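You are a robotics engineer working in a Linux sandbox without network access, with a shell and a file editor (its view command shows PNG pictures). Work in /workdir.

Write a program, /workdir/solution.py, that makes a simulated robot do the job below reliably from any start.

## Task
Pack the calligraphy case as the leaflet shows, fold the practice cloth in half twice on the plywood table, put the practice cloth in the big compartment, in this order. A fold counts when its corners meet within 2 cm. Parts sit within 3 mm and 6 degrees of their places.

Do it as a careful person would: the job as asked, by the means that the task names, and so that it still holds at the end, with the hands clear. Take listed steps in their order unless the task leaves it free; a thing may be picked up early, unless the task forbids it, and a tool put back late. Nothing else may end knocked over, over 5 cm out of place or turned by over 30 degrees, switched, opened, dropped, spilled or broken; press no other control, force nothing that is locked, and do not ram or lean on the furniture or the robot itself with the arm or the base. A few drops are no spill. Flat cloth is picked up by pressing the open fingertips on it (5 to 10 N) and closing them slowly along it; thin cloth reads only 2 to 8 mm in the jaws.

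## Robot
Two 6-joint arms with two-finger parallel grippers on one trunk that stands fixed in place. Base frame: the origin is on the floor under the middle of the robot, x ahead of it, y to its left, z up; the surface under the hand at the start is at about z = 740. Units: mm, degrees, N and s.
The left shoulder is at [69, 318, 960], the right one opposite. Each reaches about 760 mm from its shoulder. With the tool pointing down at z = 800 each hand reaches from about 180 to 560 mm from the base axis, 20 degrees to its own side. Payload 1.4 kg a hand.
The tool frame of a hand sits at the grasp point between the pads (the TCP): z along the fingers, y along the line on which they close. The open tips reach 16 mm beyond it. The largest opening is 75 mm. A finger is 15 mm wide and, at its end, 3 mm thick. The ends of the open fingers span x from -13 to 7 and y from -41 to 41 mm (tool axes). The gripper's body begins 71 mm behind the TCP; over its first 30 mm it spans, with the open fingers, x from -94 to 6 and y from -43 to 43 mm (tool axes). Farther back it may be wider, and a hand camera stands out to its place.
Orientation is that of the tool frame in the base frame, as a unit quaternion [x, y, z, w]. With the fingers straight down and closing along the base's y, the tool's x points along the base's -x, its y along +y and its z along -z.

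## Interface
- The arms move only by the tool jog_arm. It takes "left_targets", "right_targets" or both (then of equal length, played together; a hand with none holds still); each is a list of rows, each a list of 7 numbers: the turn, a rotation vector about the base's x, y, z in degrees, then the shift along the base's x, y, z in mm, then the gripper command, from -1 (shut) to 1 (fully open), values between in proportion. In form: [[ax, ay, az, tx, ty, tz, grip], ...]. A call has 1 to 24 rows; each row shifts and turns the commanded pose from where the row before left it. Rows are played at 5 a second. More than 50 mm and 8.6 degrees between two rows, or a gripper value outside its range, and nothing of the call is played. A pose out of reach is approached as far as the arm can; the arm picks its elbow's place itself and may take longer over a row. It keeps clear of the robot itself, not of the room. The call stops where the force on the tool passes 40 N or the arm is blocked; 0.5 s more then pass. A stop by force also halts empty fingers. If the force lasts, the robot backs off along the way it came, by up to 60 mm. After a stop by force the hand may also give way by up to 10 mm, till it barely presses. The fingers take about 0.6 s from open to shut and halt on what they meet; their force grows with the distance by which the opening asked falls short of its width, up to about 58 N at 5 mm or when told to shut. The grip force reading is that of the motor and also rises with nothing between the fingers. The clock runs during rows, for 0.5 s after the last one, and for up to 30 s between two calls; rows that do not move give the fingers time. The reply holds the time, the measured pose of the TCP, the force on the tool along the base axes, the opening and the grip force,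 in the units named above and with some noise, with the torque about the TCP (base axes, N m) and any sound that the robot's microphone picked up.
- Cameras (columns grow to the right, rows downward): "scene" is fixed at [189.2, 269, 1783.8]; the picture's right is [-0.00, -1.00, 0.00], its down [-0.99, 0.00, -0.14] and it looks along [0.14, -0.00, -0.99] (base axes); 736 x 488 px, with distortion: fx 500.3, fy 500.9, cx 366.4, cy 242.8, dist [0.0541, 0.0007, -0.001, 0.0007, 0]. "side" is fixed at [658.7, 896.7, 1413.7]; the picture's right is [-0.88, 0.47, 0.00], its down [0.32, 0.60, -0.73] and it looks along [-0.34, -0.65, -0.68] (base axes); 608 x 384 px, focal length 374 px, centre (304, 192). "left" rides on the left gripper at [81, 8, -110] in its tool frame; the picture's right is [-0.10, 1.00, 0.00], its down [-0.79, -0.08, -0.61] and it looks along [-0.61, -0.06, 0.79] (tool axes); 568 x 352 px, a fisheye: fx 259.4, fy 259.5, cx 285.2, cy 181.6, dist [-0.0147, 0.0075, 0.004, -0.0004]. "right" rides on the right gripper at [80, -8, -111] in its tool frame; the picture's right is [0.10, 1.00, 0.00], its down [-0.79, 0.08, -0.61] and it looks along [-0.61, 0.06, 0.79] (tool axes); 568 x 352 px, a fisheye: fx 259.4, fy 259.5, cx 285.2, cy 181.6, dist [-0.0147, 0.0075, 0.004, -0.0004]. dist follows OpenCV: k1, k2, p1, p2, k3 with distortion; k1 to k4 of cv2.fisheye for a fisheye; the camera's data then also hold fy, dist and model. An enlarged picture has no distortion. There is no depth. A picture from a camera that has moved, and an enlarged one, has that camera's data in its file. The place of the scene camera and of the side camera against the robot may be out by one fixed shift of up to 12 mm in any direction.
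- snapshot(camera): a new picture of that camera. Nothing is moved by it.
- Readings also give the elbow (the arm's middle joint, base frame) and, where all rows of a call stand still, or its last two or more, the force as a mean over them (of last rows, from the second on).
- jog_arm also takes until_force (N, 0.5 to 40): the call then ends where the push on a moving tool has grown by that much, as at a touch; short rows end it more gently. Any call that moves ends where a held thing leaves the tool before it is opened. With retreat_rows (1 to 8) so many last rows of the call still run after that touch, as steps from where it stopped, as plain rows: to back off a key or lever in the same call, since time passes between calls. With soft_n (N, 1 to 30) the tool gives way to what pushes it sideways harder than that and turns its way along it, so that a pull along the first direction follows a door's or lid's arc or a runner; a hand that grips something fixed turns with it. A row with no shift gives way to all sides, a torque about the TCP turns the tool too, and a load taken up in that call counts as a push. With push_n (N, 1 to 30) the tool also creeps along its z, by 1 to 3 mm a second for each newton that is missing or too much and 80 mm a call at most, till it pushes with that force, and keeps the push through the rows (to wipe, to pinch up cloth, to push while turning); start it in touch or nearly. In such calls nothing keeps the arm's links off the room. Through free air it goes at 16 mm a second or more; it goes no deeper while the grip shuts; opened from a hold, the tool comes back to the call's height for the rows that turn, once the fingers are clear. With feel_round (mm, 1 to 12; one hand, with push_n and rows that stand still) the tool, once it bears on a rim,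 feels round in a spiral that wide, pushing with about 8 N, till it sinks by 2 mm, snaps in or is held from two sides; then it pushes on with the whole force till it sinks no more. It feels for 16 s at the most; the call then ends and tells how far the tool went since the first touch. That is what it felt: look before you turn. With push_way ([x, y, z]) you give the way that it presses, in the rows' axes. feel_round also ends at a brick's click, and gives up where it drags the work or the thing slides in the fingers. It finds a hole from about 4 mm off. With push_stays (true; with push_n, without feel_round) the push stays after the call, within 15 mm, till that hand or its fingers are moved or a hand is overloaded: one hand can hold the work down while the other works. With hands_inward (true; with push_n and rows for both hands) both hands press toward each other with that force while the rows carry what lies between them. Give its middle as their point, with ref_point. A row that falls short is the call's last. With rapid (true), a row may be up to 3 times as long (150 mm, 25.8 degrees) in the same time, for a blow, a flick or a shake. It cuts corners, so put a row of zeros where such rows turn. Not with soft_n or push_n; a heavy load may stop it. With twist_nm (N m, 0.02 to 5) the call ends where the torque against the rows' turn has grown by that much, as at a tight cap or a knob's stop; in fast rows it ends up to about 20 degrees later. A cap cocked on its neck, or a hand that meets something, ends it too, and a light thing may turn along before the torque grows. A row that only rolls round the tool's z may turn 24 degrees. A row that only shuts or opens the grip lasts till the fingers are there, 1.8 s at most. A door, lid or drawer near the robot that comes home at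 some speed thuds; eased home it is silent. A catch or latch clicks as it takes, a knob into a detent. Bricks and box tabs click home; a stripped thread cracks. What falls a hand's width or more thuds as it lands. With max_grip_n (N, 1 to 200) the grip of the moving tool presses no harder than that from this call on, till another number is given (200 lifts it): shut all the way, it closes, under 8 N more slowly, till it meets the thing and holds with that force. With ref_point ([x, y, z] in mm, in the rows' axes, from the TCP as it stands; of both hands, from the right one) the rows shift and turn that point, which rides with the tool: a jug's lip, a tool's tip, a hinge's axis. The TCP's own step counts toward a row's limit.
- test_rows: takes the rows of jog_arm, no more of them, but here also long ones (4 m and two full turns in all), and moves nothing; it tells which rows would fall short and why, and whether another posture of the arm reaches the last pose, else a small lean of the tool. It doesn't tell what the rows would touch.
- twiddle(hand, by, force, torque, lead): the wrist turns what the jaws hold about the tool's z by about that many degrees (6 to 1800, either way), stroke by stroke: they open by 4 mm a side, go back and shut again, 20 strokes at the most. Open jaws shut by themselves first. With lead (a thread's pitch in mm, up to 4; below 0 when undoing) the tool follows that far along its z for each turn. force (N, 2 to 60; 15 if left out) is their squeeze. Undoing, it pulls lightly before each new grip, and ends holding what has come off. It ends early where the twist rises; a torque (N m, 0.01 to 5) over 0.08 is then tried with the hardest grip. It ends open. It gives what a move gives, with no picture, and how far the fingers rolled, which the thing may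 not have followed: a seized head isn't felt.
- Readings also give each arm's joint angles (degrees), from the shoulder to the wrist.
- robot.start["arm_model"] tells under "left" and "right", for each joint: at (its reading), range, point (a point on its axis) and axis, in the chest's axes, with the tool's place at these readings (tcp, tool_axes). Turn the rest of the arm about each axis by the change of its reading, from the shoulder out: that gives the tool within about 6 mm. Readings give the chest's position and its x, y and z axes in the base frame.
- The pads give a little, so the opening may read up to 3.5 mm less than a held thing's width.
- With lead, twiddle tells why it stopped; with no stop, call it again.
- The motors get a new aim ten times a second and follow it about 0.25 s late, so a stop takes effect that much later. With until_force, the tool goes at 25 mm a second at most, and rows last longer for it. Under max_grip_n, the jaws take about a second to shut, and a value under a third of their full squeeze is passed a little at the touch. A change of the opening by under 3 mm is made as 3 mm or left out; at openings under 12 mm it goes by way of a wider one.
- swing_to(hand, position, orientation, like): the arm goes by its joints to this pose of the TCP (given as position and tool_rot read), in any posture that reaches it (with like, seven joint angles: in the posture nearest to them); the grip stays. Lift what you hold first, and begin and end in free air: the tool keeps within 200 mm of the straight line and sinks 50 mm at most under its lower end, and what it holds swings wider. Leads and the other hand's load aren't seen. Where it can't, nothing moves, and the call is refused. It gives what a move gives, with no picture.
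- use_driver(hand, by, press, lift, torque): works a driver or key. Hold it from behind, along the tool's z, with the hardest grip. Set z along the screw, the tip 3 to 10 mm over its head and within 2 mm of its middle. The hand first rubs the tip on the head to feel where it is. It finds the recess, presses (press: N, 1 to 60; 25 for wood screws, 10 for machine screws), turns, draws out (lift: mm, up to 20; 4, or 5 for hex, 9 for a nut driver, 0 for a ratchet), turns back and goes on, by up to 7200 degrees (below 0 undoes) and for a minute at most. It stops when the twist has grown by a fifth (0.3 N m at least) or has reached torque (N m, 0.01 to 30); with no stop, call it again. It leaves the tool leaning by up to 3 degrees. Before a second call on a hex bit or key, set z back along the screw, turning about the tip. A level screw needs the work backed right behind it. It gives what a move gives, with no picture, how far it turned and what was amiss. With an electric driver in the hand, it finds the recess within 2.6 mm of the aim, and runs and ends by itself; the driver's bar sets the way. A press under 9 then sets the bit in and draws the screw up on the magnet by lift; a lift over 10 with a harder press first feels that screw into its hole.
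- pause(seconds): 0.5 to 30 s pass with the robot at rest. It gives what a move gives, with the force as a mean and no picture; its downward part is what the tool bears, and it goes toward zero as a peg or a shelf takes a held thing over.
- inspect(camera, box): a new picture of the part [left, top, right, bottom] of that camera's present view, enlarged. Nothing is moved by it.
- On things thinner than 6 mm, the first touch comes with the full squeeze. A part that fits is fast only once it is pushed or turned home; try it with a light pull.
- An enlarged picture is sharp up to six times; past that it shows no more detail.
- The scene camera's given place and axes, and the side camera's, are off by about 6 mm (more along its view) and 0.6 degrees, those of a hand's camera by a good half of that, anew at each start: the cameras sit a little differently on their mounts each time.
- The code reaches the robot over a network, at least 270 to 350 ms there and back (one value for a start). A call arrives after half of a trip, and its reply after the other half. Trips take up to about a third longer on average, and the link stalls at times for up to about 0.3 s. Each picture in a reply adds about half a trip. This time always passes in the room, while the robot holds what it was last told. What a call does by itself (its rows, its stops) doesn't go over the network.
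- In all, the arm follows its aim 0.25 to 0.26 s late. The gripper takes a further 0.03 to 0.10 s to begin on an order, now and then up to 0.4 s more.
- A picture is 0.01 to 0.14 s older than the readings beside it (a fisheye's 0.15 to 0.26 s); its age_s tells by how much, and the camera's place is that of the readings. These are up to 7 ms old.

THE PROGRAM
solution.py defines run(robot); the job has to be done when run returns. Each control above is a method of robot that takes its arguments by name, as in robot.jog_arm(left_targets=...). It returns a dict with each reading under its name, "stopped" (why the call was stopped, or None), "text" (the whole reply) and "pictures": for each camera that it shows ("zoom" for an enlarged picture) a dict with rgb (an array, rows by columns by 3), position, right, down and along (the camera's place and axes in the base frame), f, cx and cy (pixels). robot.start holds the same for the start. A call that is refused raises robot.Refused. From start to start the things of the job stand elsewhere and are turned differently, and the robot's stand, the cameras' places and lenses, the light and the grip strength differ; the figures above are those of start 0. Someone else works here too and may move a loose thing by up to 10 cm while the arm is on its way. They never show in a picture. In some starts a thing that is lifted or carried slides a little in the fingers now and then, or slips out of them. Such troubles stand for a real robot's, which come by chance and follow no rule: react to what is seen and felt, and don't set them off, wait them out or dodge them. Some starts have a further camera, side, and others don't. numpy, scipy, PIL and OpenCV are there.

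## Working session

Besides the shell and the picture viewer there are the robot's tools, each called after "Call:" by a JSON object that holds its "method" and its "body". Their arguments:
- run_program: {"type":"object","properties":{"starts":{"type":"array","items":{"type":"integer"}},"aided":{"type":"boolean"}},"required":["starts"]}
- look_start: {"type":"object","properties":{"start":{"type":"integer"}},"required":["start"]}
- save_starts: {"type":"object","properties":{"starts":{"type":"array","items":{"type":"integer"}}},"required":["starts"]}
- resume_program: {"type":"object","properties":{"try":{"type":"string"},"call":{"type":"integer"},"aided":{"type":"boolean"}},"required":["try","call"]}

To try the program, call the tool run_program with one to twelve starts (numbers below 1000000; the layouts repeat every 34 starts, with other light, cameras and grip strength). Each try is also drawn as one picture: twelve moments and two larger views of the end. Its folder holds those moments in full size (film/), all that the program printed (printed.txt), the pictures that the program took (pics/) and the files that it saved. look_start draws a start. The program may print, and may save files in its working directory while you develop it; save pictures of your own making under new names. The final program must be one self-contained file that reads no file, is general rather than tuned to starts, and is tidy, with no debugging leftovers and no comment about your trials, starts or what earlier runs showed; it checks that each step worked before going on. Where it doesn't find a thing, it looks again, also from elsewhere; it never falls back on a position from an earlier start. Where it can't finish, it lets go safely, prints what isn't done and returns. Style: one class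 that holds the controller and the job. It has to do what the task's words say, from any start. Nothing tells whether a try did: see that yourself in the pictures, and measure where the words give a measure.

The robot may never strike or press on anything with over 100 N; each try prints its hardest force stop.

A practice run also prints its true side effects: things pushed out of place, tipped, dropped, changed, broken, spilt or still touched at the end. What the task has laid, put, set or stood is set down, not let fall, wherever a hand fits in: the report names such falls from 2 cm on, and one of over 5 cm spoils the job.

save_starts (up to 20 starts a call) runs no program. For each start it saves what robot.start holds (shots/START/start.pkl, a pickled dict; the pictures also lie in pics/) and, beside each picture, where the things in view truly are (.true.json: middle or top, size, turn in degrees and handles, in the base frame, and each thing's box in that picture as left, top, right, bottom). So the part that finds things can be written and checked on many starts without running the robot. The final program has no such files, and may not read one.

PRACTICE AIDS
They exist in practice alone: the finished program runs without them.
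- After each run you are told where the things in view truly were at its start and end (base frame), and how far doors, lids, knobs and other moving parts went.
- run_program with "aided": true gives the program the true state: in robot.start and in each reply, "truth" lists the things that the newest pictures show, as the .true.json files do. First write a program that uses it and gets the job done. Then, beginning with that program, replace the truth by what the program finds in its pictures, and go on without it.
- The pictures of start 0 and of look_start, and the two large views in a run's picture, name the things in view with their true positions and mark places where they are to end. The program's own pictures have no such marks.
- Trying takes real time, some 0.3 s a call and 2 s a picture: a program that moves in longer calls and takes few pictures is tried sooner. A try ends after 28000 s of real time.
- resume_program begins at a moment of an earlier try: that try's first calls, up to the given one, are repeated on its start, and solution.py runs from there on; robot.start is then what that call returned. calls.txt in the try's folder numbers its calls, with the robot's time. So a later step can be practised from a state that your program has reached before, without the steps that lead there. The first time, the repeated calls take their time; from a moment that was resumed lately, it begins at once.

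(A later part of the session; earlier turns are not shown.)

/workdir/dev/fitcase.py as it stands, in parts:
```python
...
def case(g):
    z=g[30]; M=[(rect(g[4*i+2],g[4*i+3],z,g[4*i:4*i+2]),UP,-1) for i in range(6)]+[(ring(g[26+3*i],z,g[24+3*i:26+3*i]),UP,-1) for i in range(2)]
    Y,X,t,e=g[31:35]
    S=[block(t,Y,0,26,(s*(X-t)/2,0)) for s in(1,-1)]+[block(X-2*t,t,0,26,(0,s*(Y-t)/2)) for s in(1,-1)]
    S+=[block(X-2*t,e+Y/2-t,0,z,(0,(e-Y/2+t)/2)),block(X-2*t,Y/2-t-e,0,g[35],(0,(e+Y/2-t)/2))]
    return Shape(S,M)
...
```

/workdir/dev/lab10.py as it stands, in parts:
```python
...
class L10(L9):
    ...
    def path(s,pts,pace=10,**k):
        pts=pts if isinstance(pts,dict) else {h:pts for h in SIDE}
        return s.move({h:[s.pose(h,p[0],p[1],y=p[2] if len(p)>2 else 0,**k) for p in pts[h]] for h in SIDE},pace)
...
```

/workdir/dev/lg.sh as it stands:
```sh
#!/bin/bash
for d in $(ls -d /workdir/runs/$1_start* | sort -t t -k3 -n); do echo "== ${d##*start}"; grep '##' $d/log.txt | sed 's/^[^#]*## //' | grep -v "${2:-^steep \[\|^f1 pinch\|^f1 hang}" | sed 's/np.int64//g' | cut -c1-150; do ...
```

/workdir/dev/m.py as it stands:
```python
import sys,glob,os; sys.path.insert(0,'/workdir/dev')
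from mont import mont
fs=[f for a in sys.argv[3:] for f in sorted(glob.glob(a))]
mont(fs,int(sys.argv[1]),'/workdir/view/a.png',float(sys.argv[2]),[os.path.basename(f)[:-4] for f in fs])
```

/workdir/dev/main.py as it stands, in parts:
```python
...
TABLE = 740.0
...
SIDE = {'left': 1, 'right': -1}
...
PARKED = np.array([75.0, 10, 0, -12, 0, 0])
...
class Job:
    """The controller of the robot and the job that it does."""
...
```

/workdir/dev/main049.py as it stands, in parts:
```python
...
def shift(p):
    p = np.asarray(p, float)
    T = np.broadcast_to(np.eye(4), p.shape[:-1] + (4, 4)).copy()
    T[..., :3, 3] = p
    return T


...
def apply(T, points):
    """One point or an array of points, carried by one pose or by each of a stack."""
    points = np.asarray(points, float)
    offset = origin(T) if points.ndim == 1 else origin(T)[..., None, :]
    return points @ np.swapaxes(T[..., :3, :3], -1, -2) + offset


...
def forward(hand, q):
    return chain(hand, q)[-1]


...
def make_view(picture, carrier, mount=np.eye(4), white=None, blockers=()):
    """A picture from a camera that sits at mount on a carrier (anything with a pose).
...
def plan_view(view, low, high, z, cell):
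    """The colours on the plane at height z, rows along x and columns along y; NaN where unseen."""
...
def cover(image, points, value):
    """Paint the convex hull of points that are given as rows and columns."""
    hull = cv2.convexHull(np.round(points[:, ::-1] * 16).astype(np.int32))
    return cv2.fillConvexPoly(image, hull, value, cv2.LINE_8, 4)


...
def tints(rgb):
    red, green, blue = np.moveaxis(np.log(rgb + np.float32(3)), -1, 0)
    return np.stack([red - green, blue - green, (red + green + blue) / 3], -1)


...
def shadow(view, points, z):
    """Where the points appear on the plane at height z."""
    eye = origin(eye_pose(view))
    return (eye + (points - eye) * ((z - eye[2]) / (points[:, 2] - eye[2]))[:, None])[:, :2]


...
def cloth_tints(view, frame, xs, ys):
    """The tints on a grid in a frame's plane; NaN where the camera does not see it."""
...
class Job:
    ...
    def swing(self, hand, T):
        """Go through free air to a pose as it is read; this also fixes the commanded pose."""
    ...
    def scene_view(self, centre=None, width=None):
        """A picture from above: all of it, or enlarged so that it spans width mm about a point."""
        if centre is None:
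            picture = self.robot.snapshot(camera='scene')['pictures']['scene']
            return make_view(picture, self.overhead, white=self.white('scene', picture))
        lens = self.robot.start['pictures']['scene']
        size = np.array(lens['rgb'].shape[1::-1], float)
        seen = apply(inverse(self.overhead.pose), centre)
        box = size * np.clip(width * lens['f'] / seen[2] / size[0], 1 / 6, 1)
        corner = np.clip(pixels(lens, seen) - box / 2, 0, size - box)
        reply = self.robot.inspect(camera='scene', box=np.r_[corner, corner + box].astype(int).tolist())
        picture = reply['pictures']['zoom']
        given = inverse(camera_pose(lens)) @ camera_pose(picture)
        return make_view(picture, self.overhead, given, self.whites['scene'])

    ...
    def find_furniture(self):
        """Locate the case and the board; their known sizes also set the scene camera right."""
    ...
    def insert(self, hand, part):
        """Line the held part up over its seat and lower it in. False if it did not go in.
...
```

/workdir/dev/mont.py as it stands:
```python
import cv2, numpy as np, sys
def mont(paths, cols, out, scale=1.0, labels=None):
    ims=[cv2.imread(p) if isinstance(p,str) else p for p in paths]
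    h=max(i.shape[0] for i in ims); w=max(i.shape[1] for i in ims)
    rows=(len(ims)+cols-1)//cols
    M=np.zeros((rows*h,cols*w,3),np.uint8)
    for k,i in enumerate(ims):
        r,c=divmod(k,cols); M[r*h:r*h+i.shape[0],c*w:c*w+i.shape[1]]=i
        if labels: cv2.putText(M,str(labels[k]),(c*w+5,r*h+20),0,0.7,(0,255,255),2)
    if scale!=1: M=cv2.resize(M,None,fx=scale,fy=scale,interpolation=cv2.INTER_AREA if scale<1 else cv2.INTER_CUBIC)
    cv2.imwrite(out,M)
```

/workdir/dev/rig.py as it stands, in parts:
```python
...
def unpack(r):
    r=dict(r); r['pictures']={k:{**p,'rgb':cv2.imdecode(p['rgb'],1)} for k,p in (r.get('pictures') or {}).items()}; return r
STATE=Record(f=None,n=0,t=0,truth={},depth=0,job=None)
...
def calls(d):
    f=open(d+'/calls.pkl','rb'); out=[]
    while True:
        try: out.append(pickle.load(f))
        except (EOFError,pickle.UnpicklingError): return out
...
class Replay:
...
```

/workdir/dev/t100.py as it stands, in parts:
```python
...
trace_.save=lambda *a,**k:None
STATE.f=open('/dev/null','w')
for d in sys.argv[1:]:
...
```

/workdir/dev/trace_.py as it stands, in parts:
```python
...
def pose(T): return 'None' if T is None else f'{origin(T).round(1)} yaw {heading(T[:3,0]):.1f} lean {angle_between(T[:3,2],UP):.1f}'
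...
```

```bash
cd /workdir; for r in 045 046 047 049; do dev/lg.sh $r '^P \|^steep\|pinch\|hang' | cut -c1-130; done | head -170
```

```text
== 3
force 4 180
f1 [[4,3],[-2,3]]
f2 [[8,-2],[3,2],[1,5]] spread 11 size [180,136] at [436,98] -0
  z 4.5 4.6 4.6
rot [[9,-1],[3,2],[1,5]] spread 11 size [176,134] at [442,184] -2
  tip z 2.3
scoop right c0 gap 3.6
in [[12,2],[3,2],[2,3]] spread 12 size [179,136] at [395,-98] 5
in case [[-97,53,9],[-87,52,5],[-88,53,7],[-85,55,8]]
== 9
force 4 180
f1 [[7,1],[-1,2]]
f2 [[10,-3],[6,3],[5,5]] spread 11 size [180,136] at [417,-8] -1
  z 5.2 5.2 4.5
rot [[11,-2],[6,3],[6,5]] spread 11 size [176,136] at [423,77] -1
  tip z 2.2
scoop right c0 gap 8.1
in [[31,24],[3,-3],[0,0]] spread 39 size [192,146] at [348,-205] 0
in case [[-100,39,8],[-69,63,5],[-72,66,7],[-69,63,9]]
== 41
force 8 180
f1 [[8,4],[-18,18]]
f2 [[8,-11],[10,4],[-7,22]] spread 36 size [176,135] at [389,168] 0
  z 4.7 4.6 3.9
rot [[8,-11],[11,4],[-7,22]] spread 36 size [177,140] at [384,282] -4
  tip z 3.7
scoop right c0 gap 3.3
in [[16,1],[14,5],[15,7]] spread 17 size [172,140] at [357,2] 1
in case [[-82,67,10],[-81,61,5],[-80,63,6],[-66,68,8]]
== 42
force 8 180
f1 [[9,2],[-17,18]]
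f2 [[5,-14],[-6,-18],[-22,1]] spread 31 size [183,133] at [471,95] -1
  z 4.0 4.2 3.7
rot [[8,-11],[-7,-18],[-22,2]] spread 33 size [181,139] at [477,188] -3
  tip z 2.5
scoop right c0 gap 7.4
in [[16,3],[-17,-31],[-15,-30]] spread 47 size [212,168] at [399,-86] -3
in case [[-98,47,9],[-67,80,5],[-65,81,7],[-82,50,7]]
== 81
force 4 -180
f1 [[2,17],[14,15]]
f2 [[6,-15],[-14,-16],[4,3]] spread 26 size [177,140] at [470,143] -3
  z 4.0 4.3 3.7
rot [[3,-19],[-11,-19],[4,4]] spread 27 size [176,143] at [470,243] 11
  tip z 1.8
scoop right c2 gap 3.4
in [[10,-9],[-16,-30],[1,-8]] spread 34 size [181,153] at [405,-37] 2
in case [[-101,57,8],[-92,56,5],[-75,78,5],[-91,48,7]]
== 85
force 4 -180
f1 [[1,9],[-14,23]]
f2 [[5,-8],[1,-14],[-13,10]] spread 28 size [177,142] at [410,29] 0
  z 5.2 5.1 4.0
rot [[4,-7],[5,-12],[-15,7]] spread 28 size [177,143] at [404,148] 18
  tip z 3.6
scoop right c0 gap 3.5
in [[7,3],[4,-10],[6,5]] spread 15 size [175,151] at [343,-141] 10
in case [[-97,45,9],[-96,43,5],[-94,58,7],[-90,48,8]]
== 129
force 8 -180
f1 [[5,6],[2,5]]
f2 [[13,-2],[5,1],[8,5]] spread 13 size [183,137] at [437,99] -1
  z 3.0 3.8 2.7
rot [[9,1],[4,2],[4,8]] spread 9 size [178,138] at [437,195] 29
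  tip z 2.4
scoop right c8 gap 10.8
in [[13,9],[9,-1],[10,2]] spread 16 size [176,140] at [386,-96] 10
in case [[-110,40,9],[-107,47,5],[-106,50,6],[-97,49,8]]
== 130
force 8 -180
f1 [[-21,7],[-28,17]]
f2 [[4,-51],[-5,-47],[-32,-26]] spread 53 size [178,137] at [435,9] -5
  z 4.1 4.0 3.5
rot [[4,-63],[5,-47],[-13,-29]] spread 63 size [173,139] at [435,125] 1
  tip z 2.2
scoop right c0 gap 3.5
in [[10,-50],[3,-46],[3,-45]] spread 51 size [175,141] at [351,-155] 3
in case [[-94,57,9],[-87,52,5],[-87,53,6],[-84,7,9]]
== 3
f1 [[7,11],[1,9]]
f2 [[5,-50],[12,-43],[13,-33]] spread 50 size [181,136] at [435,118] -0
rot [[3,-49],[9,-43],[10,-34]] spread 49 size [180,135] at [437,211] -3
probe 0 12 46 32 2 -0.5 gap 9.0 [[6,-42],[9,-43],[10,-34]] spread 44
probe 0 6 46 32 2 -0.5 gap 3.9 [[7,-36],[10,-42],[11,-32]] spread 43
probe 0 12 55 32 2 -0.5 gap 3.2 [[9,-28],[10,-42],[11,-32]] spread 43
probe 0 12 46 32 2 3 gap 3.4 [[10,-28],[10,-42],[12,-32]] spread 43
tow 0 18 46 40 2 -0.5 gap 3.5
in [[14,-11],[4,-39],[5,-34]] spread 39 size [177,149] at [392,-93] -3
== 41
f1 [[4,6],[-13,22]]
f2 [[7,-8],[-6,-18],[-19,3]] spread 29 size [177,136] at [389,168] 1
rot [[7,-7],[-7,-19],[-19,2]] spread 28 size [179,141] at [382,308] -1
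probe 0 6 46 32 2 -0.5 gap 3.4 [[10,-1],[-7,-19],[-19,2]] spread 30
probe 0 12 55 32 2 -0.5 gap 6.3 [[12,2],[-7,-19],[-19,3]] spread 31
probe 0 12 46 32 2 3 gap 3.8 [[12,1],[-7,-19],[-19,2]] spread 31
probe 0 18 46 40 2 -0.5 gap 3.8 [[12,1],[-7,-19],[-19,2]] spread 31
tow 0 12 46 24 2 -0.5 gap 3.8
in [[13,-1],[-7,-16],[-2,-11]] spread 25 size [184,142] at [346,6] 1
== 76
== 111
f1 [[7,2],[0,3]]
f2 [[8,-6],[-2,-10],[-1,-7]] spread 11 size [184,137] at [433,-4] 0
rot [[8,-5],[-2,-9],[-2,-7]] spread 11 size [177,136] at [436,104] -1
probe 0 12 46 32 2 3 gap 7.1 [[11,0],[-2,-9],[-1,-7]] spread 16
probe 0 18 46 40 2 -0.5 gap 4.1 [[12,2],[-1,-9],[-1,-7]] spread 17
probe 0 12 46 24 2 -0.5 gap 3.1 [[11,-2],[-2,-7],[-2,-4]] spread 14
probe 0 12 46 32 8 -0.5 gap 3.4 [[12,-1],[-2,-6],[-1,-3]] spread 15
no plan 55 26
tow 0 12 46 32 2 -0.5 gap 3.7
in [[13,3],[-3,-3],[-2,-1]] spread 18 size [182,137] at [357,-196] 0
== 149
f1 [[7,3],[0,1]]
f2 [[10,-3],[13,9],[13,11]] spread 17 size [179,138] at [458,156] 0
rot [[11,-2],[13,9],[13,10]] spread 17 size [178,136] at [467,269] -1
probe 0 18 46 40 2 -0.5 gap 4.6 [[13,2],[13,11],[13,13]] spread 19
probe 0 12 46 24 2 -0.5 gap 0.0 [[14,2],[13,11],[13,12]] spread 18
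probe 0 12 46 32 8 -0.5 gap 2.9 [[14,3],[13,11],[13,13]] spread 19
no plan 55 26
tow 0 12 46 32 2 -0.5 gap 3.4
in [[17,8],[10,9],[10,11]] spread 19 size [178,142] at [396,-34] 5
== 187
f1 [[9,7],[-1,5]]
f2 [[-3,-55],[13,-34],[12,-28]] spread 55 size [180,144] at [393,29] -2
rot [[-4,-53],[12,-34],[12,-29]] spread 53 size [181,140] at [392,173] -4
probe 0 12 46 24 2 -0.5 gap 8.1 [[-5,-50],[12,-33],[11,-28]] spread 50
probe 0 12 46 32 8 -0.5 gap 3.5 [[-3,-48],[14,-33],[13,-28]] spread 48
no plan 55 26
probe 0 12 46 32 2 -0.5 gap 3.2 [[-2,-48],[14,-33],[13,-28]] spread 48
tow 0 6 46 32 2 -0.5 gap 2.9
in [[5,-39],[15,-28],[14,-25]] spread 39 size [179,140] at [341,-139] 1
== 231
f1 [[4,5],[2,6]]
f2 [[10,-3],[6,5],[8,11]] spread 15 size [179,138] at [436,90] -2
rot [[10,-1],[5,5],[7,10]] spread 12 size [177,137] at [440,203] 0
probe 0 12 46 32 8 -0.5 gap 10.8 [[9,-1],[6,5],[7,10]] spread 13
no plan 55 26
probe 0 12 46 32 2 -0.5 gap 8.6 [[10,2],[5,4],[7,9]] spread 12
probe 0 6 46 32 2 -0.5 gap 4.0 [[9,4],[6,0],[7,5]] spread 10
probe 0 12 55 32 2 -0.5 gap 7.2 [[8,4],[6,0],[7,5]] spread 9
tow 0 12 46 32 2 3 gap 2.9
in [[8,4],[2,-10],[5,-9]] spread 15 size [172,143] at [405,-98] -1
== 266
f1 [[-250,6],[-336,2]]
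f2 [[-253,8],[49,-268],[-287,-263]] spread 409 size [324,294] at [371,135] -2
rot [[-97,287],[-102,-61],[-261,177]] spread 349 size [218,293] at [380,152] 32
no plan 55 26
probe 0 12 46 32 2 -0.5 gap 0.0 [[-98,288],[-103,-61],[-262,177]] spread 350
probe 0 6 46 32 2 -0.5 gap 0.0 [[-97,289],[-103,-61],[-262,177]] spread 351
no plan 55 32
tow 0 12 46 32 2 3 gap 0.0
in [[-99,288],[-102,-61],[-262,177]] spread 350 size [206,193] at [399,106] 33
== 3
f1 [[6,2],[-2,1]]
spine [330,198] (46, 10)
  70 [65,32,80] [[156,141,4],[155,125,27]]
  90 [66,-3,80] [[189,76,13],[184,27,0]]
  110 [61,-41,76] [[193,-4,0],[188,-19,0]]
  130 [49,-73,64] [[187,-59,0],[183,-63,0]]
  150 [29,-103,47] [[177,-107,2],[170,-109,2]]
  170 [5,-122,23] [[160,-143,3],[152,-142,2]]
f2 [[10,-1],[10,11],[8,12]] spread 15 size [176,138] at [396,117] -1
== 17
f1 [[-287,-9],[-330,-15]]
spine [310,147] (46, 10)
  70 [64,34,77] [[-138,110,0],[149,120,0]]
  90 [67,-4,82] [[-138,110,0],[149,120,0]]
  110 [60,-41,77] [[-138,110,0],[149,120,0]]
  130 [48,-74,67] [[-138,110,0],[149,120,0]]
```

```bash
cd /workdir; dev/lg.sh 047 '^P \|^steep\|pinch\|hang\|^spine\| 170 \| 150 ' | cut -c1-130 | tail -48; dev/lg.sh 049 '^P \|^steep\|pinch\|hang' | cut -c1-130 | head -40; cat dev/trace_.py | head -60
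```

```text
  70 [65,32,80] [[156,141,4],[155,125,27]]
  90 [66,-3,80] [[189,76,13],[184,27,0]]
  110 [61,-41,76] [[193,-4,0],[188,-19,0]]
  130 [49,-73,64] [[187,-59,0],[183,-63,0]]
f2 [[10,-1],[10,11],[8,12]] spread 15 size [176,138] at [396,117] -1
== 17
f1 [[-287,-9],[-330,-15]]
  70 [64,34,77] [[-138,110,0],[149,120,0]]
  90 [67,-4,82] [[-138,110,0],[149,120,0]]
  110 [60,-41,77] [[-138,110,0],[149,120,0]]
  130 [48,-74,67] [[-138,110,0],[149,120,0]]
f2 [[-289,-6],[42,-271],[-297,-277]] spread 423 size [341,383] at [328,167] 1
== 37
f1 [[4,4],[-1,3]]
  70 [33,32,100] [[155,127,44],[141,118,49]]
  90 [31,-4,102] [[94,100,29],[112,95,56]]
  110 [31,-40,97] [[70,39,23],[141,-101,9]]
  130 [29,-75,80] [[159,-99,3],[151,-108,3]]
f2 [[9,-11],[6,-3],[4,0]] spread 14 size [176,134] at [416,123] -2
== 43
f1 [[2,9],[-2,9]]
  70 [34,32,97] [[165,110,53],[159,100,51]]
  90 [33,-6,105] [[112,96,48],[132,86,61]]
  110 [32,-41,99] [[112,-83,4],[119,-91,2]]
  130 [30,-74,82] [[114,-89,4],[121,-96,3]]
f2 [[-12,-12],[34,-50],[34,-40]] spread 60 size [173,149] at [398,3] -5
== 71
f1 [[3,5],[1,5]]
  70 [4,34,111] [[105,138,46],[97,127,52]]
  90 [-1,-4,113] [[28,69,14],[37,76,34]]
  110 [3,-40,104] [[26,32,14],[30,45,38]]
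  130 [11,-77,90] [[136,-124,11],[126,-129,5]]
f2 [[19,-3],[26,6],[26,10]] spread 28 size [180,138] at [452,106] 9
== 77
f1 [[4,3],[-3,2]]
  70 [6,34,108] [[50,112,14],[61,113,24]]
  90 [1,-4,114] [[21,66,34],[35,75,44]]
  110 [5,-43,109] [[18,17,44],[29,33,57]]
  130 [12,-77,91] [[85,-152,4],[78,-156,5]]
f2 [[7,0],[77,36],[74,38]] spread 85 size [176,147] at [394,-28] 6
== 105
f1 [[-338,15],[-307,18]]
  70 [83,32,52] [[-94,103,0],[244,88,0]]
  90 [87,-4,51] [[-94,103,0],[244,88,0]]
  110 [80,-40,51] [[-94,103,0],[244,88,0]]
  130 [61,-73,47] [[-94,103,0],[244,88,0]]
f2 [[-338,17],[-22,-272],[-336,-251]] spread 429 size [345,273] at [402,161] -3
== 119
== 3
F pre [[158,145],[152,141]] [-3,3] post [[4,-10],[-4,-1],[-3,3]] spread 15
G pre [[152,149],[152,131]] [-2,4] post [[19,-21],[11,25],[-1,3]] spread 47
A pre [[150,151],[150,124]] [-1,4] post [[24,-18],[18,5],[-1,4]] spread 33
R pre [[150,147],[150,122]] [0,4] post [[28,-14],[23,12],[0,4]] spread 33
L pre [[149,147],[146,121]] [0,4] post [[35,-9],[27,31],[1,4]] spread 41
== 31
R pre [[151,142],[148,124]] [11,16] post [[24,7],[16,28],[14,19]] spread 32
L pre [[147,146],[148,120]] [17,18] post [[39,3],[32,28],[17,17]] spread 43
F pre [[145,146],[147,116]] [17,17] post [[45,0],[42,24],[18,17]] spread 48
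G pre [[147,144],[147,116]] [18,17] post [[56,13],[50,36],[19,18]] spread 62
A pre [[146,143],[146,115]] [19,18] post [[62,18],[56,41],[20,17]] spread 69
== 51
F pre [[154,139],[151,120]] [15,18] post [[25,5],[11,59],[16,18]] spread 60
G pre [[138,158],[137,131]] [17,19] post [[32,-10],[26,11],[19,19]] spread 34
A pre [[140,155],[136,130]] [19,19] post [[40,-5],[35,19],[21,20]] spread 40
R pre [[143,151],[140,127]] [20,20] post [[46,-2],[40,21],[20,19]] spread 46
L pre [[143,149],[138,124]] [20,20] post [[56,10],[47,31],[22,19]] spread 57
== 65
L pre [[144,121],[136,126]] [-4,1] post [[-8,-19],[-22,-14],[-3,1]] spread 26
F pre [[136,140],[139,127]] [-3,1] post [[15,-6],[7,13],[-3,1]] spread 21
G pre [[137,135],[141,119]] [-3,1] post [[24,3],[17,15],[-2,1]] spread 26
A pre [[138,131],[141,117]] [-2,1] post [[31,9],[24,25],[-3,2]] spread 35
R pre [[139,129],[141,112]] [-2,1] post [[40,16],[32,32],[-2,2]] spread 45
== 75
== 76
== 77
R pre [[156,137],[151,131]] [1,4] post [[6,-5],[-4,4],[1,3]] spread 13
L pre [[148,146],[146,125]] [1,4] post [[24,-1],[18,18],[2,4]] spread 25
F pre [[144,141],[142,117]] [1,4] post [[30,-7],[29,21],[2,4]] spread 36
G pre [[147,137],[143,110]] [2,4] post [[41,-2],[34,28],[3,4]] spread 44
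A pre [[148,137],[144,107]] [1,4] post [[46,3],[39,38],[2,4]] spread 54
== 95
G pre [[157,139],[152,138]] [-1,1] post [[2,-1],[-8,3],[-1,1]] spread 11
A pre [[146,149],[145,132]] [-1,1] post [[24,3],[15,17],[-1,3]] spread 25
R pre [[145,143],[144,125]] [-1,2] post [[34,8],[26,20],[-1,3]] spread 35
L pre [[145,140],[143,119]] [0,2] post [[43,16],[37,40],[0,2]] spread 55
F pre [[146,137],[144,112]] [0,2] post [[45,11],[40,34],[0,2]] spread 53
== 96
A pre [[153,149],[149,146]] [-2,3] post [[-2,-14],[-10,-12],[-2,3]] spread 17
"""dev only: logging of the part handling"""
from rig import *
import rig
def tru(name):
    t=STATE.truth if isinstance(STATE.truth,list) else STATE.truth.get('things',[]) if STATE.truth else []
    key={'beige brush':'beige writing brush','brown brush':'brown writing brush','paperweight':'brass paperweight','paste pot':'seal paste pot','ink stone':'ink stone','pot cover':'paste pot cover','stone cover':'ink stone cover','seal':'stone seal','ink bottle':'black ink bottle'}.get(name)
    return [(x['centre'],x['yaw'],x['tilt']) for x in t if x['name']==key]
def pose(T): return 'None' if T is None else f'{origin(T).round(1)} yaw {heading(T[:3,0]):.1f} lean {angle_between(T[:3,2],UP):.1f}'
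def save(view,bodies,tag,others=(),scale=2):
    os.makedirs('ov',exist_ok=True); cv2.imwrite(f'ov/{STATE.n:04d}_{tag}.jpg',draw(view,[b for b in bodies if b.pose is not None],scale,others),[cv2.IMWRITE_JPEG_QUALITY,88])
def rec(r,part,view,spot,reach,field,others,expected=None):
    log('recognise',part.name,f'merit {r.merit:.2f}',[(round(float(f.edges),2),round(float(f.colour),2)) for f in r.fits[:5]],pose(r.pose),'moved',None if expected is None else (origin(r.pose)-origin(expected)).round(1),'true',tru(part.name))
    if expected is not None: save(view,[part],'rec',others)
after(M,'recognise',rec)
def planned(r,s,part): 
    if r is None: return log('PLAN none',part.name)
    T=part.pose@r.entry.pose; log('PLAN',part.name,r.hand,'grasp',origin(r.grasp.pose).round(1),'cost',r.grasp.cost,round(r.cost),'' if r.entry is r.grasp else 'ASKEW %s'%untwist(inverse(r.grasp.pose)@r.entry.pose).round(),'tool',origin(T).round(),'tilt',round(angle_between(T[:3,2],-UP)),'q',true_links(r.hand,T,s.arms[r.hand].errors).round())
after(Job,'plan',planned)
after(Job,'destination',lambda r,s,part,plan:log('dest',pose(inverse(s.case.pose)@r[0]),r[1]))
after(Job,'pick',lambda r,s,part,plan:log('PICK',part.name,r,'gap',s.arms[plan.hand].gap))
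def pre_hold(s,hand,view,resting=False): return s.arms[hand].hold,time.process_time()
def held(r,p,s,hand,view,resting=False):
    arm=s.arms[hand]; part=arm.held; d=untwist(arm.hold@inverse(p[0])); d[3:]=origin(arm.hold)-origin(p[0])
    txt=''
    if hand=='right' and not resting:
        f=s.misfit(part,part.pose); txt=f'beside {f.beside:.2f} above {f.above:.1f} off {untwist(inverse(f.seat)@part.pose)}'
    log('hold',hand,r,LAST.fit.count,LAST.fit.share,'change',d,txt,'cpu',round(time.process_time()-p[1],2),'true',tru(part.name),'est',pose(part.pose)); save(view,[part,s.case,s.board],'hold',s.bodies(part))
after(Job,'measure_hold',held,pre_hold)
after(Job,'insert',lambda r,s,hand,part:log('INSERT',part.name,r))
def packed(r,s,part):
    f=s.misfit(part,part.pose); log('PACKED',part.name,f'beside {f.beside:.2f} above {f.above:.2f}')
after(Job,'pack',packed)
after(Job,'set_gap',lambda r,s,hand,gap,*a,**k:log('gap',hand,gap,'->',s.arms[hand].gap))
after(Job,'survey',lambda r,s:log('SURVEY',[(p.name,None if p.pose is None else origin(p.pose).round().tolist()) for p in s.parts if not p.packed]))
def guarded(robot,fn):
    robot=Recorder(robot); job=STATE.job=Job(robot)
    try: fn(job)
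    except Exception as e:
        log(traceback.format_exc()); print('FAILED',repr(e)[:200],'at call',STATE.n)
after(Job,'aim',lambda r,s,hand,part,seat:log('aim mm',(r[0]*r[1])[[1,3,4,5]]))
def checkpoint(job,tag):
    d={k:v for k,v in vars(job).items() if k!='robot'}; pickle.dump((d,job.robot.start),open(f'ck_{STATE.n}_{tag}.pkl','wb'))
def restore(job,f):
    d,start=pickle.load(open(f,'rb')); new=make_parts()
    for p,o in zip(new,d['parts']): p.pose,p.packed=o.pose,o.packed
    for k,shape in (('case',CASE),('board',BOARD),('rails',RAILS),('leaflet',LEAFLET),('trunk',TRUNK)): d[k].shape=shape
    d['parts']=new; vars(job).update(d); job.robot.start=start
after(Job,'plan_rake',lambda r,s,part:log('RAKE',part.name,r[0],origin(r[1][0]).round(),origin(r[1][-1]).round(),'tilt',round(angle_between(r[1][0][:3,2],-UP))))
```

```bash
cd /workdir; cat dev/rig.py | head -120; cat dev/ed.py
```

```text
"""dev only: recording proxy, replay, tracing, drawing"""
import os
os.environ['OMP_NUM_THREADS']=os.environ['OPENBLAS_NUM_THREADS']='1'
import sys,pickle,time,copy,functools,traceback,numpy as np,cv2
sys.path.insert(0,'/workdir/dev')
import main as M
from main import *
np.set_printoptions(precision=2,suppress=True,linewidth=220)
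def pack(r):
    r=dict(r); r['pictures']={k:{**p,'rgb':cv2.imencode('.png',p['rgb'],[cv2.IMWRITE_PNG_COMPRESSION,1])[1]} for k,p in (r.get('pictures') or {}).items()}; return r
def unpack(r):
    r=dict(r); r['pictures']={k:{**p,'rgb':cv2.imdecode(p['rgb'],1)} for k,p in (r.get('pictures') or {}).items()}; return r
STATE=Record(f=None,n=0,t=0,truth={},depth=0,job=None)
def log(*a):
    print(f'[{STATE.n:3d} {STATE.t:5.0f}]'+' '*STATE.depth,*a,file=STATE.f or sys.stdout,flush=True)
def seen(r):
    STATE.t=r.get('time_s',STATE.t)
    if r.get('truth'): STATE.truth=r['truth']
class Recorder:
    def __init__(s,robot):
        s.robot=robot; s.start=robot.start; s.Refused=robot.Refused; s.f=open('calls.pkl','wb'); pickle.dump(('start',{},pack(s.start)),s.f); STATE.f=open('log.txt','w'); seen(s.start)
    def __getattr__(s,name):
        def call(**kw):
            try: r=getattr(s.robot,name)(**kw)
            except s.Refused as e:
                log('REFUSED',name,e); pickle.dump((name,kw,str(e)),s.f); s.f.flush(); raise
            STATE.n+=1; seen(r); pickle.dump((name,kw,pack(r)),s.f); s.f.flush()
            if r.get('stopped') or 'out of reach' in r.get('text',''): log('STOP',name,r['text'][:300].replace('\n',' | '))
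            return r
        return call
def calls(d):
    f=open(d+'/calls.pkl','rb'); out=[]
    while True:
        try: out.append(pickle.load(f))
        except (EOFError,pickle.UnpicklingError): return out
class Done(BaseException): pass
class Replay:
    class Refused(Exception): pass
    def __init__(s,d,until=None): s.c=calls(d); s.start=unpack(s.c[0][2]); s.k=0; s.until=until; STATE.n=0; seen(s.start)
    def __getattr__(s,name):
        def call(**kw):
            s.k+=1
            if s.k>=len(s.c) or s.c[s.k][0]!=name or (s.until and STATE.n>=s.until): raise Done(s.k,name)
            r=s.c[s.k][2]
            if isinstance(r,str): raise s.Refused(r)
            STATE.n+=1; seen(r); return unpack(r)
        return call
def after(owner,name,fn,before=None):
    old=getattr(owner,name); static=isinstance(getattr(owner,'__dict__',{}).get(name),staticmethod)
    @functools.wraps(old)
    def new(*a,**k):
        pre=before(*a,**k) if before else None
        r=old(*a,**k)
        try: fn(r,*a,**k) if not before else fn(r,pre,*a,**k)
        except Exception: log('trace error',traceback.format_exc())
        return r
    setattr(owner,name,staticmethod(new) if static else new)
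def draw(view,bodies,scale=1,others=(),colour=(0,255,0)):
    im=cv2.resize(view.picture['rgb'][:,:,::-1],None,fx=scale,fy=scale,interpolation=cv2.INTER_CUBIC)
    for b in bodies:
        for u in outline(view,b,3/scale,[*bodies,*others]).uv: cv2.circle(im,tuple(int(round(x*16)) for x in (u+.5)*scale-.5),8,colour,-1,cv2.LINE_AA,4)
    return im
LAST=Record(fit=None,n=0)
def keep(r,*a,**k): LAST.fit=r; LAST.n+=1
after(M,'align',keep)
def pre(s,hand,view,*a,**k): LAST.n=0; return view.carrier.pose,time.process_time(),np.sqrt(np.diag(s.tool_doubt(hand)[1]))
after(Job,'localise',lambda r,p,s,hand,view,*a,**k:log('localise',hand,r,'tries',LAST.n,LAST.fit.count,LAST.fit.share,'corr',untwist(inverse(p[0])@view.carrier.pose),'sd',p[2],'cpu',round(time.process_time()-p[1],2)),pre)
after(Job,'find_mount',lambda r,s,hand,*a:log('mount',hand,r,origin(s.arms[hand].mount),untwist(inverse(s.arms[hand].given_mount)@s.arms[hand].mount)))
after(Job,'find_furniture',lambda r,s:log('case',untwist(s.case.pose),'board',untwist(s.board.pose),LAST.fit.share,'cam',untwist(inverse(camera_pose(s.robot.start['pictures']['scene']))@s.overhead.pose)))
def moved(r,s,paths,*a,**k):
    for h,p in paths.items():
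        T=np.reshape(p,(-1,4,4))[-1]; N=s.tool(h); arm=s.arms[h]
        log('move',h,'' if r else 'STOPPED','to',origin(T).round(1),'err',(origin(N)-origin(T)).round(1),untwist(N@inverse(T))[:3].round(1),'lead',(backward(h,arm.command)-arm.q).round(1),'gap',arm.gap)
after(Job,'move',moved)
class Hybrid:
    """replays a recorded try up to a call, then goes on live"""
    def __init__(s,robot,d,until):
        s.live=Recorder(robot); s.old=Replay(d); s.start=s.old.start; s.until=until; s.Refused=(robot.Refused,Replay.Refused)
    def __getattr__(s,name): return getattr(s.old if STATE.n<s.until else s.live,name)
def sub(f,a,b):
    f='/workdir/src/'+f; s=open(f).read(); assert s.count(a)==1,(f,a,s.count(a)); open(f,'w').write(s.replace(a,b))
def between(f,a,b,new):
    """replace from the start of a up to the start of b"""
    f='/workdir/src/'+f; s=open(f).read(); assert s.count(a)==1,(f,a,s.count(a)); i=s.index(a); j=s.index(b,i+1) if b else len(s); open(f,'w').write(s[:i]+new+s[j:])
```

```bash
cd /workdir; cat > dev/t120.py <<'E'
import sys; sys.path.insert(0,'/workdir/dev')
from rig import *
import glob
def patches(view,table,blanked):
    low = table.min(0)
    tint = tints(plan_view(view, low, table.max(0), TABLE + 4, 1.0)) - view.white
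    red, blue, bright = np.moveaxis(cv2.GaussianBlur(tint, (3, 3), 0), -1, 0)
    mask = np.uint8((red < 0.3) & (np.abs(blue - 0.07) < 0.17) & (bright > -1))
    mask *= cover(np.zeros_like(mask), table - low, 1)
    for body in blanked:
        cover(mask, shadow(view, apply(body.pose, body.shape.points), TABLE + 4) - low, 0)
    for operation in (cv2.MORPH_CLOSE, cv2.MORPH_OPEN):
        mask = cv2.morphologyEx(mask, operation, np.ones((7, 7)))
    outlines, _ = cv2.findContours(mask, cv2.RETR_EXTERNAL, cv2.CHAIN_APPROX_NONE)
    ridge=cv2.GaussianBlur(red,(0,0),1.5)-cv2.GaussianBlur(red,(0,0),6)
    out=[]
    for o in outlines:
        inner=cv2.erode(cv2.drawContours(np.zeros_like(mask),[o],0,1,-1),np.ones((21,21)))>0
        if inner.sum()>3000: out.append((int(inner.sum()),int((ridge[inner]>0.03).sum()),int((ridge[inner]>0.05).sum())))
    return sorted(out)[::-1]
class Stop(BaseException): pass
for d in sorted(glob.glob('runs/049_start*')):
    STATE.f=open('/dev/null','w')
    c=calls(d); R=Replay(d); j=Job(R)
    try:
        for hand in SIDE: j.swing(hand, forward(hand, PARKED * [SIDE[hand], 1, 1, 1, 1, 1]))
        whole=j.find_furniture()
    except Done as e: print(d,'done',e); continue
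    snaps=[unpack(r) for n,k,r in c if n=='snapshot' and k['camera']=='scene']
    print(d[-9:],[patches(make_view(s['pictures']['scene'],j.overhead,white=j.whites['scene']),j.table,[j.leaflet,j.case,j.board,j.rails]) for s in snaps[1:2]])
E
python dev/t120.py
```

```text
_start149 [[(79369, 15522, 11600), (17634, 174, 32)]]
49_start3 [[(79409, 13721, 9184)]]
9_start31 [[(77619, 13848, 9429)]]
9_start51 [[(79156, 15577, 11577), (6781, 0, 0)]]
9_start65 [[(76860, 13176, 9458), (3921, 0, 0)]]
9_start75 [[(78243, 14957, 11074), (29239, 11, 1)]]
9_start76 [[]]
9_start77 [[(79232, 14574, 10702)]]
9_start95 [[(79540, 14443, 10175), (17026, 53, 19)]]
9_start96 [[(79273, 15558, 11344)]]
```

```bash
cd /workdir; ls runs/049_start76/ runs/049_start76/pics | head -40; tail -5 runs/049_start76/log.txt | cut -c1-200; python dev/m.py 2 0.8 'runs/049_start76/pics/*scene.png' 
```

```text
runs/049_start76/:
calls.pkl
calls.txt
film
film.png
log.txt
pics
printed.txt
solution.py
x00_f1row.png
x01_f1row.png
x02_f1row.png
x03_f1row.png
x04_f1row.png
x05_f1row.png
x06_f1row.png
x07_f1row.png
x08_f1row.png
x09_f1row.png
x10_f1row.png
x11_f1row.png

runs/049_start76/pics:
000_left.json
000_left.png
000_right.json
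000_right.png
000_scene.json
000_scene.png
000_side.json
000_side.png
003_scene.json
003_scene.png
004_zoom.json
004_zoom.png
005_zoom.json
005_zoom.png
009_right.json
009_right.png
012_right.json
    r=old(*a,**k)
  File "/workdir/dev/main.py", line 1348, in move
    raise RuntimeError(f'a pose is out of the {hand} arm\'s reach')
RuntimeError: a pose is out of the left arm's reach
```

View /workdir/view/a.png

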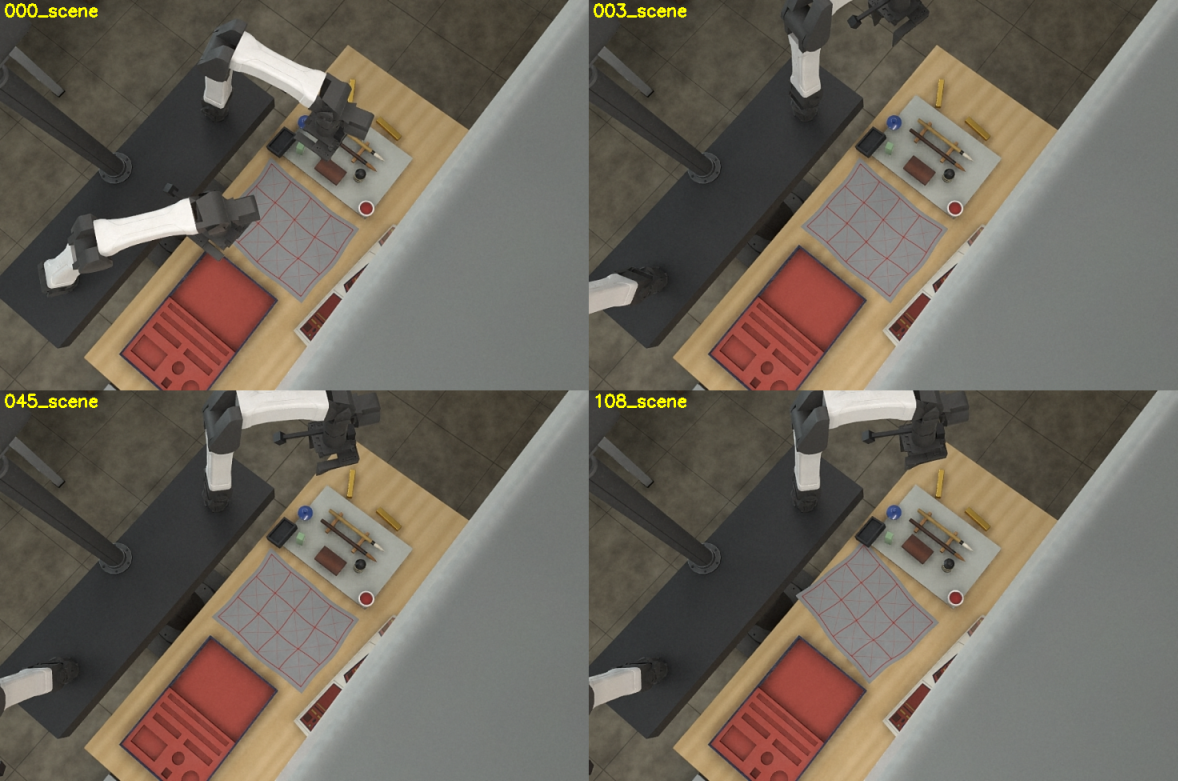

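```bash
cd /workdir; cat >> dev/t120.py <<'E'
    if d.endswith('76'):
        print(j.table.round(), j.whites, j.case.pose[:3,3], j.leaflet.pose[:3,3])
        v=make_view(snaps[1]['pictures']['scene'],j.overhead,white=j.whites['scene'])
        c=j.case.pose[:3,3]+(16,359,4); print(cloth_tints(v,shift(c),np.arange(20,60,10.),np.arange(20,60,10.)).mean((0,1)))
        im=plan_view(v,np.array([100,-500]),np.array([800,800]),744,1.0); cv2.imwrite('view/a.png',np.uint8(im[:,:,::-1]))
E
python dev/t120.py | tail -14; grep -n "def find_table" -A22 src/*.py | cut -d- -f3- ; grep -n "def white_point" -A10 src/*.py | cut -d- -f3-; grep -n "def tints" -A8 src/*.py | cut -d- -f3-
```

```text
 [ 248.  296.]
 [ 260.  -52.]
 [ 268. -280.]
 [ 272. -376.]
 [ 524. -376.]
 [ 528. -328.]
 [ 536. -228.]
 [ 560.   80.]
 [ 580.  340.]
 [ 580.  580.]] {'scene': array([-0.11,  0.1 ,  4.35])} [ 397.71 -189.39  740.  ] [ 503.2  -176.97  740.  ]
[ 0.13 -0.1   0.58]
9_start77 [[(79232, 14574, 10702)]]
9_start95 [[(79540, 14443, 10175), (17026, 53, 19)]]
9_start96 [[(79273, 15558, 11344)]]
src/37_search.py:91:def find_table(view, things):
    """The corners of the table top on which these things stand, as far as it is seen."""
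    cell, low = 4.0, np.array([100.0, -700.0])
    wood = likeness(plan_view(view, low, (900, 950), TABLE, cell), view.white, ['plywood', 'bamboo'])
    wood = cv2.morphologyEx(np.uint8(wood > 0.5), cv2.MORPH_OPEN, np.ones((3, 3)))
    cover(wood, (np.vstack([apply(t.pose, t.shape.points)[:, :2] for t in things]) - low) / cell, 1)
    _, labels, sizes, _ = cv2.connectedComponentsWithStats(cv2.dilate(wood, np.ones((9, 9))))
    cells = np.argwhere(wood * (labels == 1 + sizes[1:, cv2.CC_STAT_AREA].argmax()))
    return low + cell * cells[ConvexHull(cells).vertices]


def colour_plan(colours, view, low, high, z, cell, others):
    """A plan of where the colours show, with the other bodies blanked, but for case and board."""
    plan = likeness(plan_view(view, low, high, z, cell), view.white, colours).astype(np.float32)
    for body in others:
        if not any(body.shape is shape for shape in (CASE, BOARD, RAILS)):
            cover(plan, (shadow(view, apply(body.pose, body.shape.points), z) - low) / cell, 0)
    return plan


def colour_spots(part, view, table, others, count=5):
    """The places on the table where the part's main colour shows most."""
    cell, z, low = 3.0, TABLE + 20, table.min(0)
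src/37_search.py:30:def white_point(rgb):
    """The tints of a neutral grey in this picture, judged by the plywood."""
    tint, plywood = tints(rgb[::3, ::3]).reshape(-1, 3), np.array(COLOURS['plywood'][0])
    white = np.array([0.0, -0.04, 4.7])
    for width in (1.5, 1, 0.6):
        near = (np.abs(tint - white - plywood) < width * np.array([0.08, 0.1, 0.6])).all(1)
        if near.sum() > 50:
            white = np.median(tint[near], 0) - plywood
    return white


src/37_search.py:25:def tints(rgb):
    red, green, blue = np.moveaxis(np.log(rgb + np.float32(3)), -1, 0)
    return np.stack([red - green, blue - green, (red + green + blue) / 3], -1)


def white_point(rgb):
    """The tints of a neutral grey in this picture, judged by the plywood."""
    tint, plywood = tints(rgb[::3, ::3]).reshape(-1, 3), np.array(COLOURS['plywood'][0])
    white = np.array([0.0, -0.04, 4.7])/workdir/dev/t120.py:35: RuntimeWarning: invalid value encountered in cast
  im=plan_view(v,np.array([100,-500]),np.array([800,800]),744,1.0); cv2.imwrite('view/a.png',np.uint8(im[:,:,::-1]))
```

```bash
cd /workdir; grep -n "def make_view" -A8 src/*.py | cut -d- -f3-;  grep -n "def plan_view" -A10 src/*.py | cut -d- -f3-; grep -n "white" src/*.py | cut -c1-170; grep -n "COLOURS = " -A22 src/*.py | cut -d- -f3- | cut -c1-150
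```

```text
src/20_vision.py:96:def make_view(picture, carrier, mount=np.eye(4), white=None, blockers=()):
    """A picture from a camera that sits at mount on a carrier (anything with a pose).

    The blockers are shapes that ride on the carrier and hide part of the picture.
    """
    smooth = cv2.GaussianBlur((picture['rgb'].astype(np.float32) / 255) ** 0.75, (0, 0), 0.7)
    return Record(picture=picture, image=smooth, carrier=carrier, mount=mount, white=white,
                  blockers=blockers)

src/20_vision.py:285:def plan_view(view, low, high, z, cell):
    """The colours on the plane at height z, rows along x and columns along y; NaN where unseen."""
    xs, ys = np.arange(low[0], high[0], cell), np.arange(low[1], high[1], cell)
    points = np.stack(np.broadcast_arrays(xs[:, None], ys, z), -1)
    uv = project(view, points)
    colour = sample(view.picture['rgb'], uv).astype(np.float32) + 1
    return np.where(in_picture(view, uv, 0)[..., None], colour, np.nan)


src/20_vision.py:96:def make_view(picture, carrier, mount=np.eye(4), white=None, blockers=()):
src/20_vision.py:102:    return Record(picture=picture, image=smooth, carrier=carrier, mount=mount, white=white,
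src/30_things.py:158:                    [(circle(18.9, 22), UP), *bands(23, 4.7, 8.75)], ['paste', 'white'],
src/30_things.py:184:    return [brush('beige brush', ['bamboo', 'white'], -9),
src/37_search.py:9:    'white': ((0.03, -0.01, 0.3), (0.03, 0.04, 0.2)),
src/37_search.py:22:SHADES = {'white': ['grey'], 'black': ['ebony', 'slate'], 'slate': ['ebony', 'black']}
src/37_search.py:30:def white_point(rgb):
src/37_search.py:33:    white = np.array([0.0, -0.04, 4.7])
src/37_search.py:35:        near = (np.abs(tint - white - plywood) < width * np.array([0.08, 0.1, 0.6])).all(1)
src/37_search.py:37:            white = np.median(tint[near], 0) - plywood
src/37_search.py:38:    return white
src/37_search.py:41:def likeness(rgb, white, names):
src/37_search.py:43:    tint = (tints(rgb) - white).astype(np.float32)
src/37_search.py:76:    """The pose of the leaflet's foot, where the plywood meets white paper behind the case."""
src/37_search.py:78:        return likeness(rgb, view.white, ['white']) / 10 - likeness(rgb, view.white, ['plywood']) / 5
src/37_search.py:94:    wood = likeness(plan_view(view, low, (900, 950), TABLE, cell), view.white, ['plywood', 'bamboo'])
src/37_search.py:104:    plan = likeness(plan_view(view, low, high, z, cell), view.white, colours).astype(np.float32)
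src/37_search.py:187:    return likeness(sample(view.picture['rgb'], uv[None]), view.white, colours).mean()
src/38_cloth_model.py:79:    tint = tints(plan_view(view, low, table.max(0), TABLE + 4, 1.0)) - view.white
src/38_cloth_model.py:122:    return np.where(seen[..., None], tints(sample(view.picture['rgb'], uv)) - view.white, np.nan)
src/40_control.py:9:        self.whites = {}
src/40_control.py:239:    def white(self, camera, picture):
src/40_control.py:240:        if camera not in self.whites:
src/40_control.py:241:            self.whites[camera] = white_point(picture['rgb'])
src/40_control.py:242:        return self.whites[camera]
src/40_control.py:248:            return make_view(picture, self.overhead, white=self.white('scene', picture))
src/40_control.py:257:        return make_view(picture, self.overhead, given, self.whites['scene'])
src/40_control.py:269:        return make_view(picture, Record(pose=self.tool(hand)), arm.mount, self.white(hand, picture),
src/37_search.py:4:COLOURS = {
    'plywood': ((0.17, -0.26, 0.0), (0.03, 0.04, 0.25)),
    'grey': ((0.0, 0.02, -0.08), (0.03, 0.045, 0.22)),
    'felt': ((0.73, -0.06, -0.45), (0.07, 0.04, 0.35)),
    'bamboo': ((0.19, -0.37, -0.28), (0.03, 0.04, 0.2)),
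    'white': ((0.03, -0.01, 0.3), (0.03, 0.04, 0.2)),
    'ebony': ((0.21, -0.04, -0.88), (0.06, 0.04, 0.22)),
    'tuft': ((0.31, -0.35, -0.35), (0.04, 0.05, 0.2)),
    'brass': ((0.24, -0.85, -0.3), (0.08, 0.2, 0.6)),
    'paste': ((1.0, 0.01, -0.6), (0.13, 0.04, 0.25)),
    'slate': ((0.0, 0.07, -0.95), (0.04, 0.04, 0.28)),
    'blue': ((-0.24, 0.53, -0.45), (0.09, 0.13, 0.35)),
    'rosewood': ((0.36, -0.08, -0.62), (0.08, 0.05, 0.22)),
    'jade': ((-0.12, -0.21, -0.2), (0.06, 0.07, 0.35)),
    'black': ((0.01, 0.01, -1.35), (0.06, 0.06, 0.35)),
    'cream': ((0.07, -0.17, -0.1), (0.03, 0.05, 0.3)),
}
# What some of them also look like, in shade or lit by the red felt.
SHADES = {'white': ['grey'], 'black': ['ebony', 'slate'], 'slate': ['ebony', 'black']}


def tints(rgb):
    red, green, blue = np.moveaxis(np.log(rgb + np.float32(3)), -1, 0)
```

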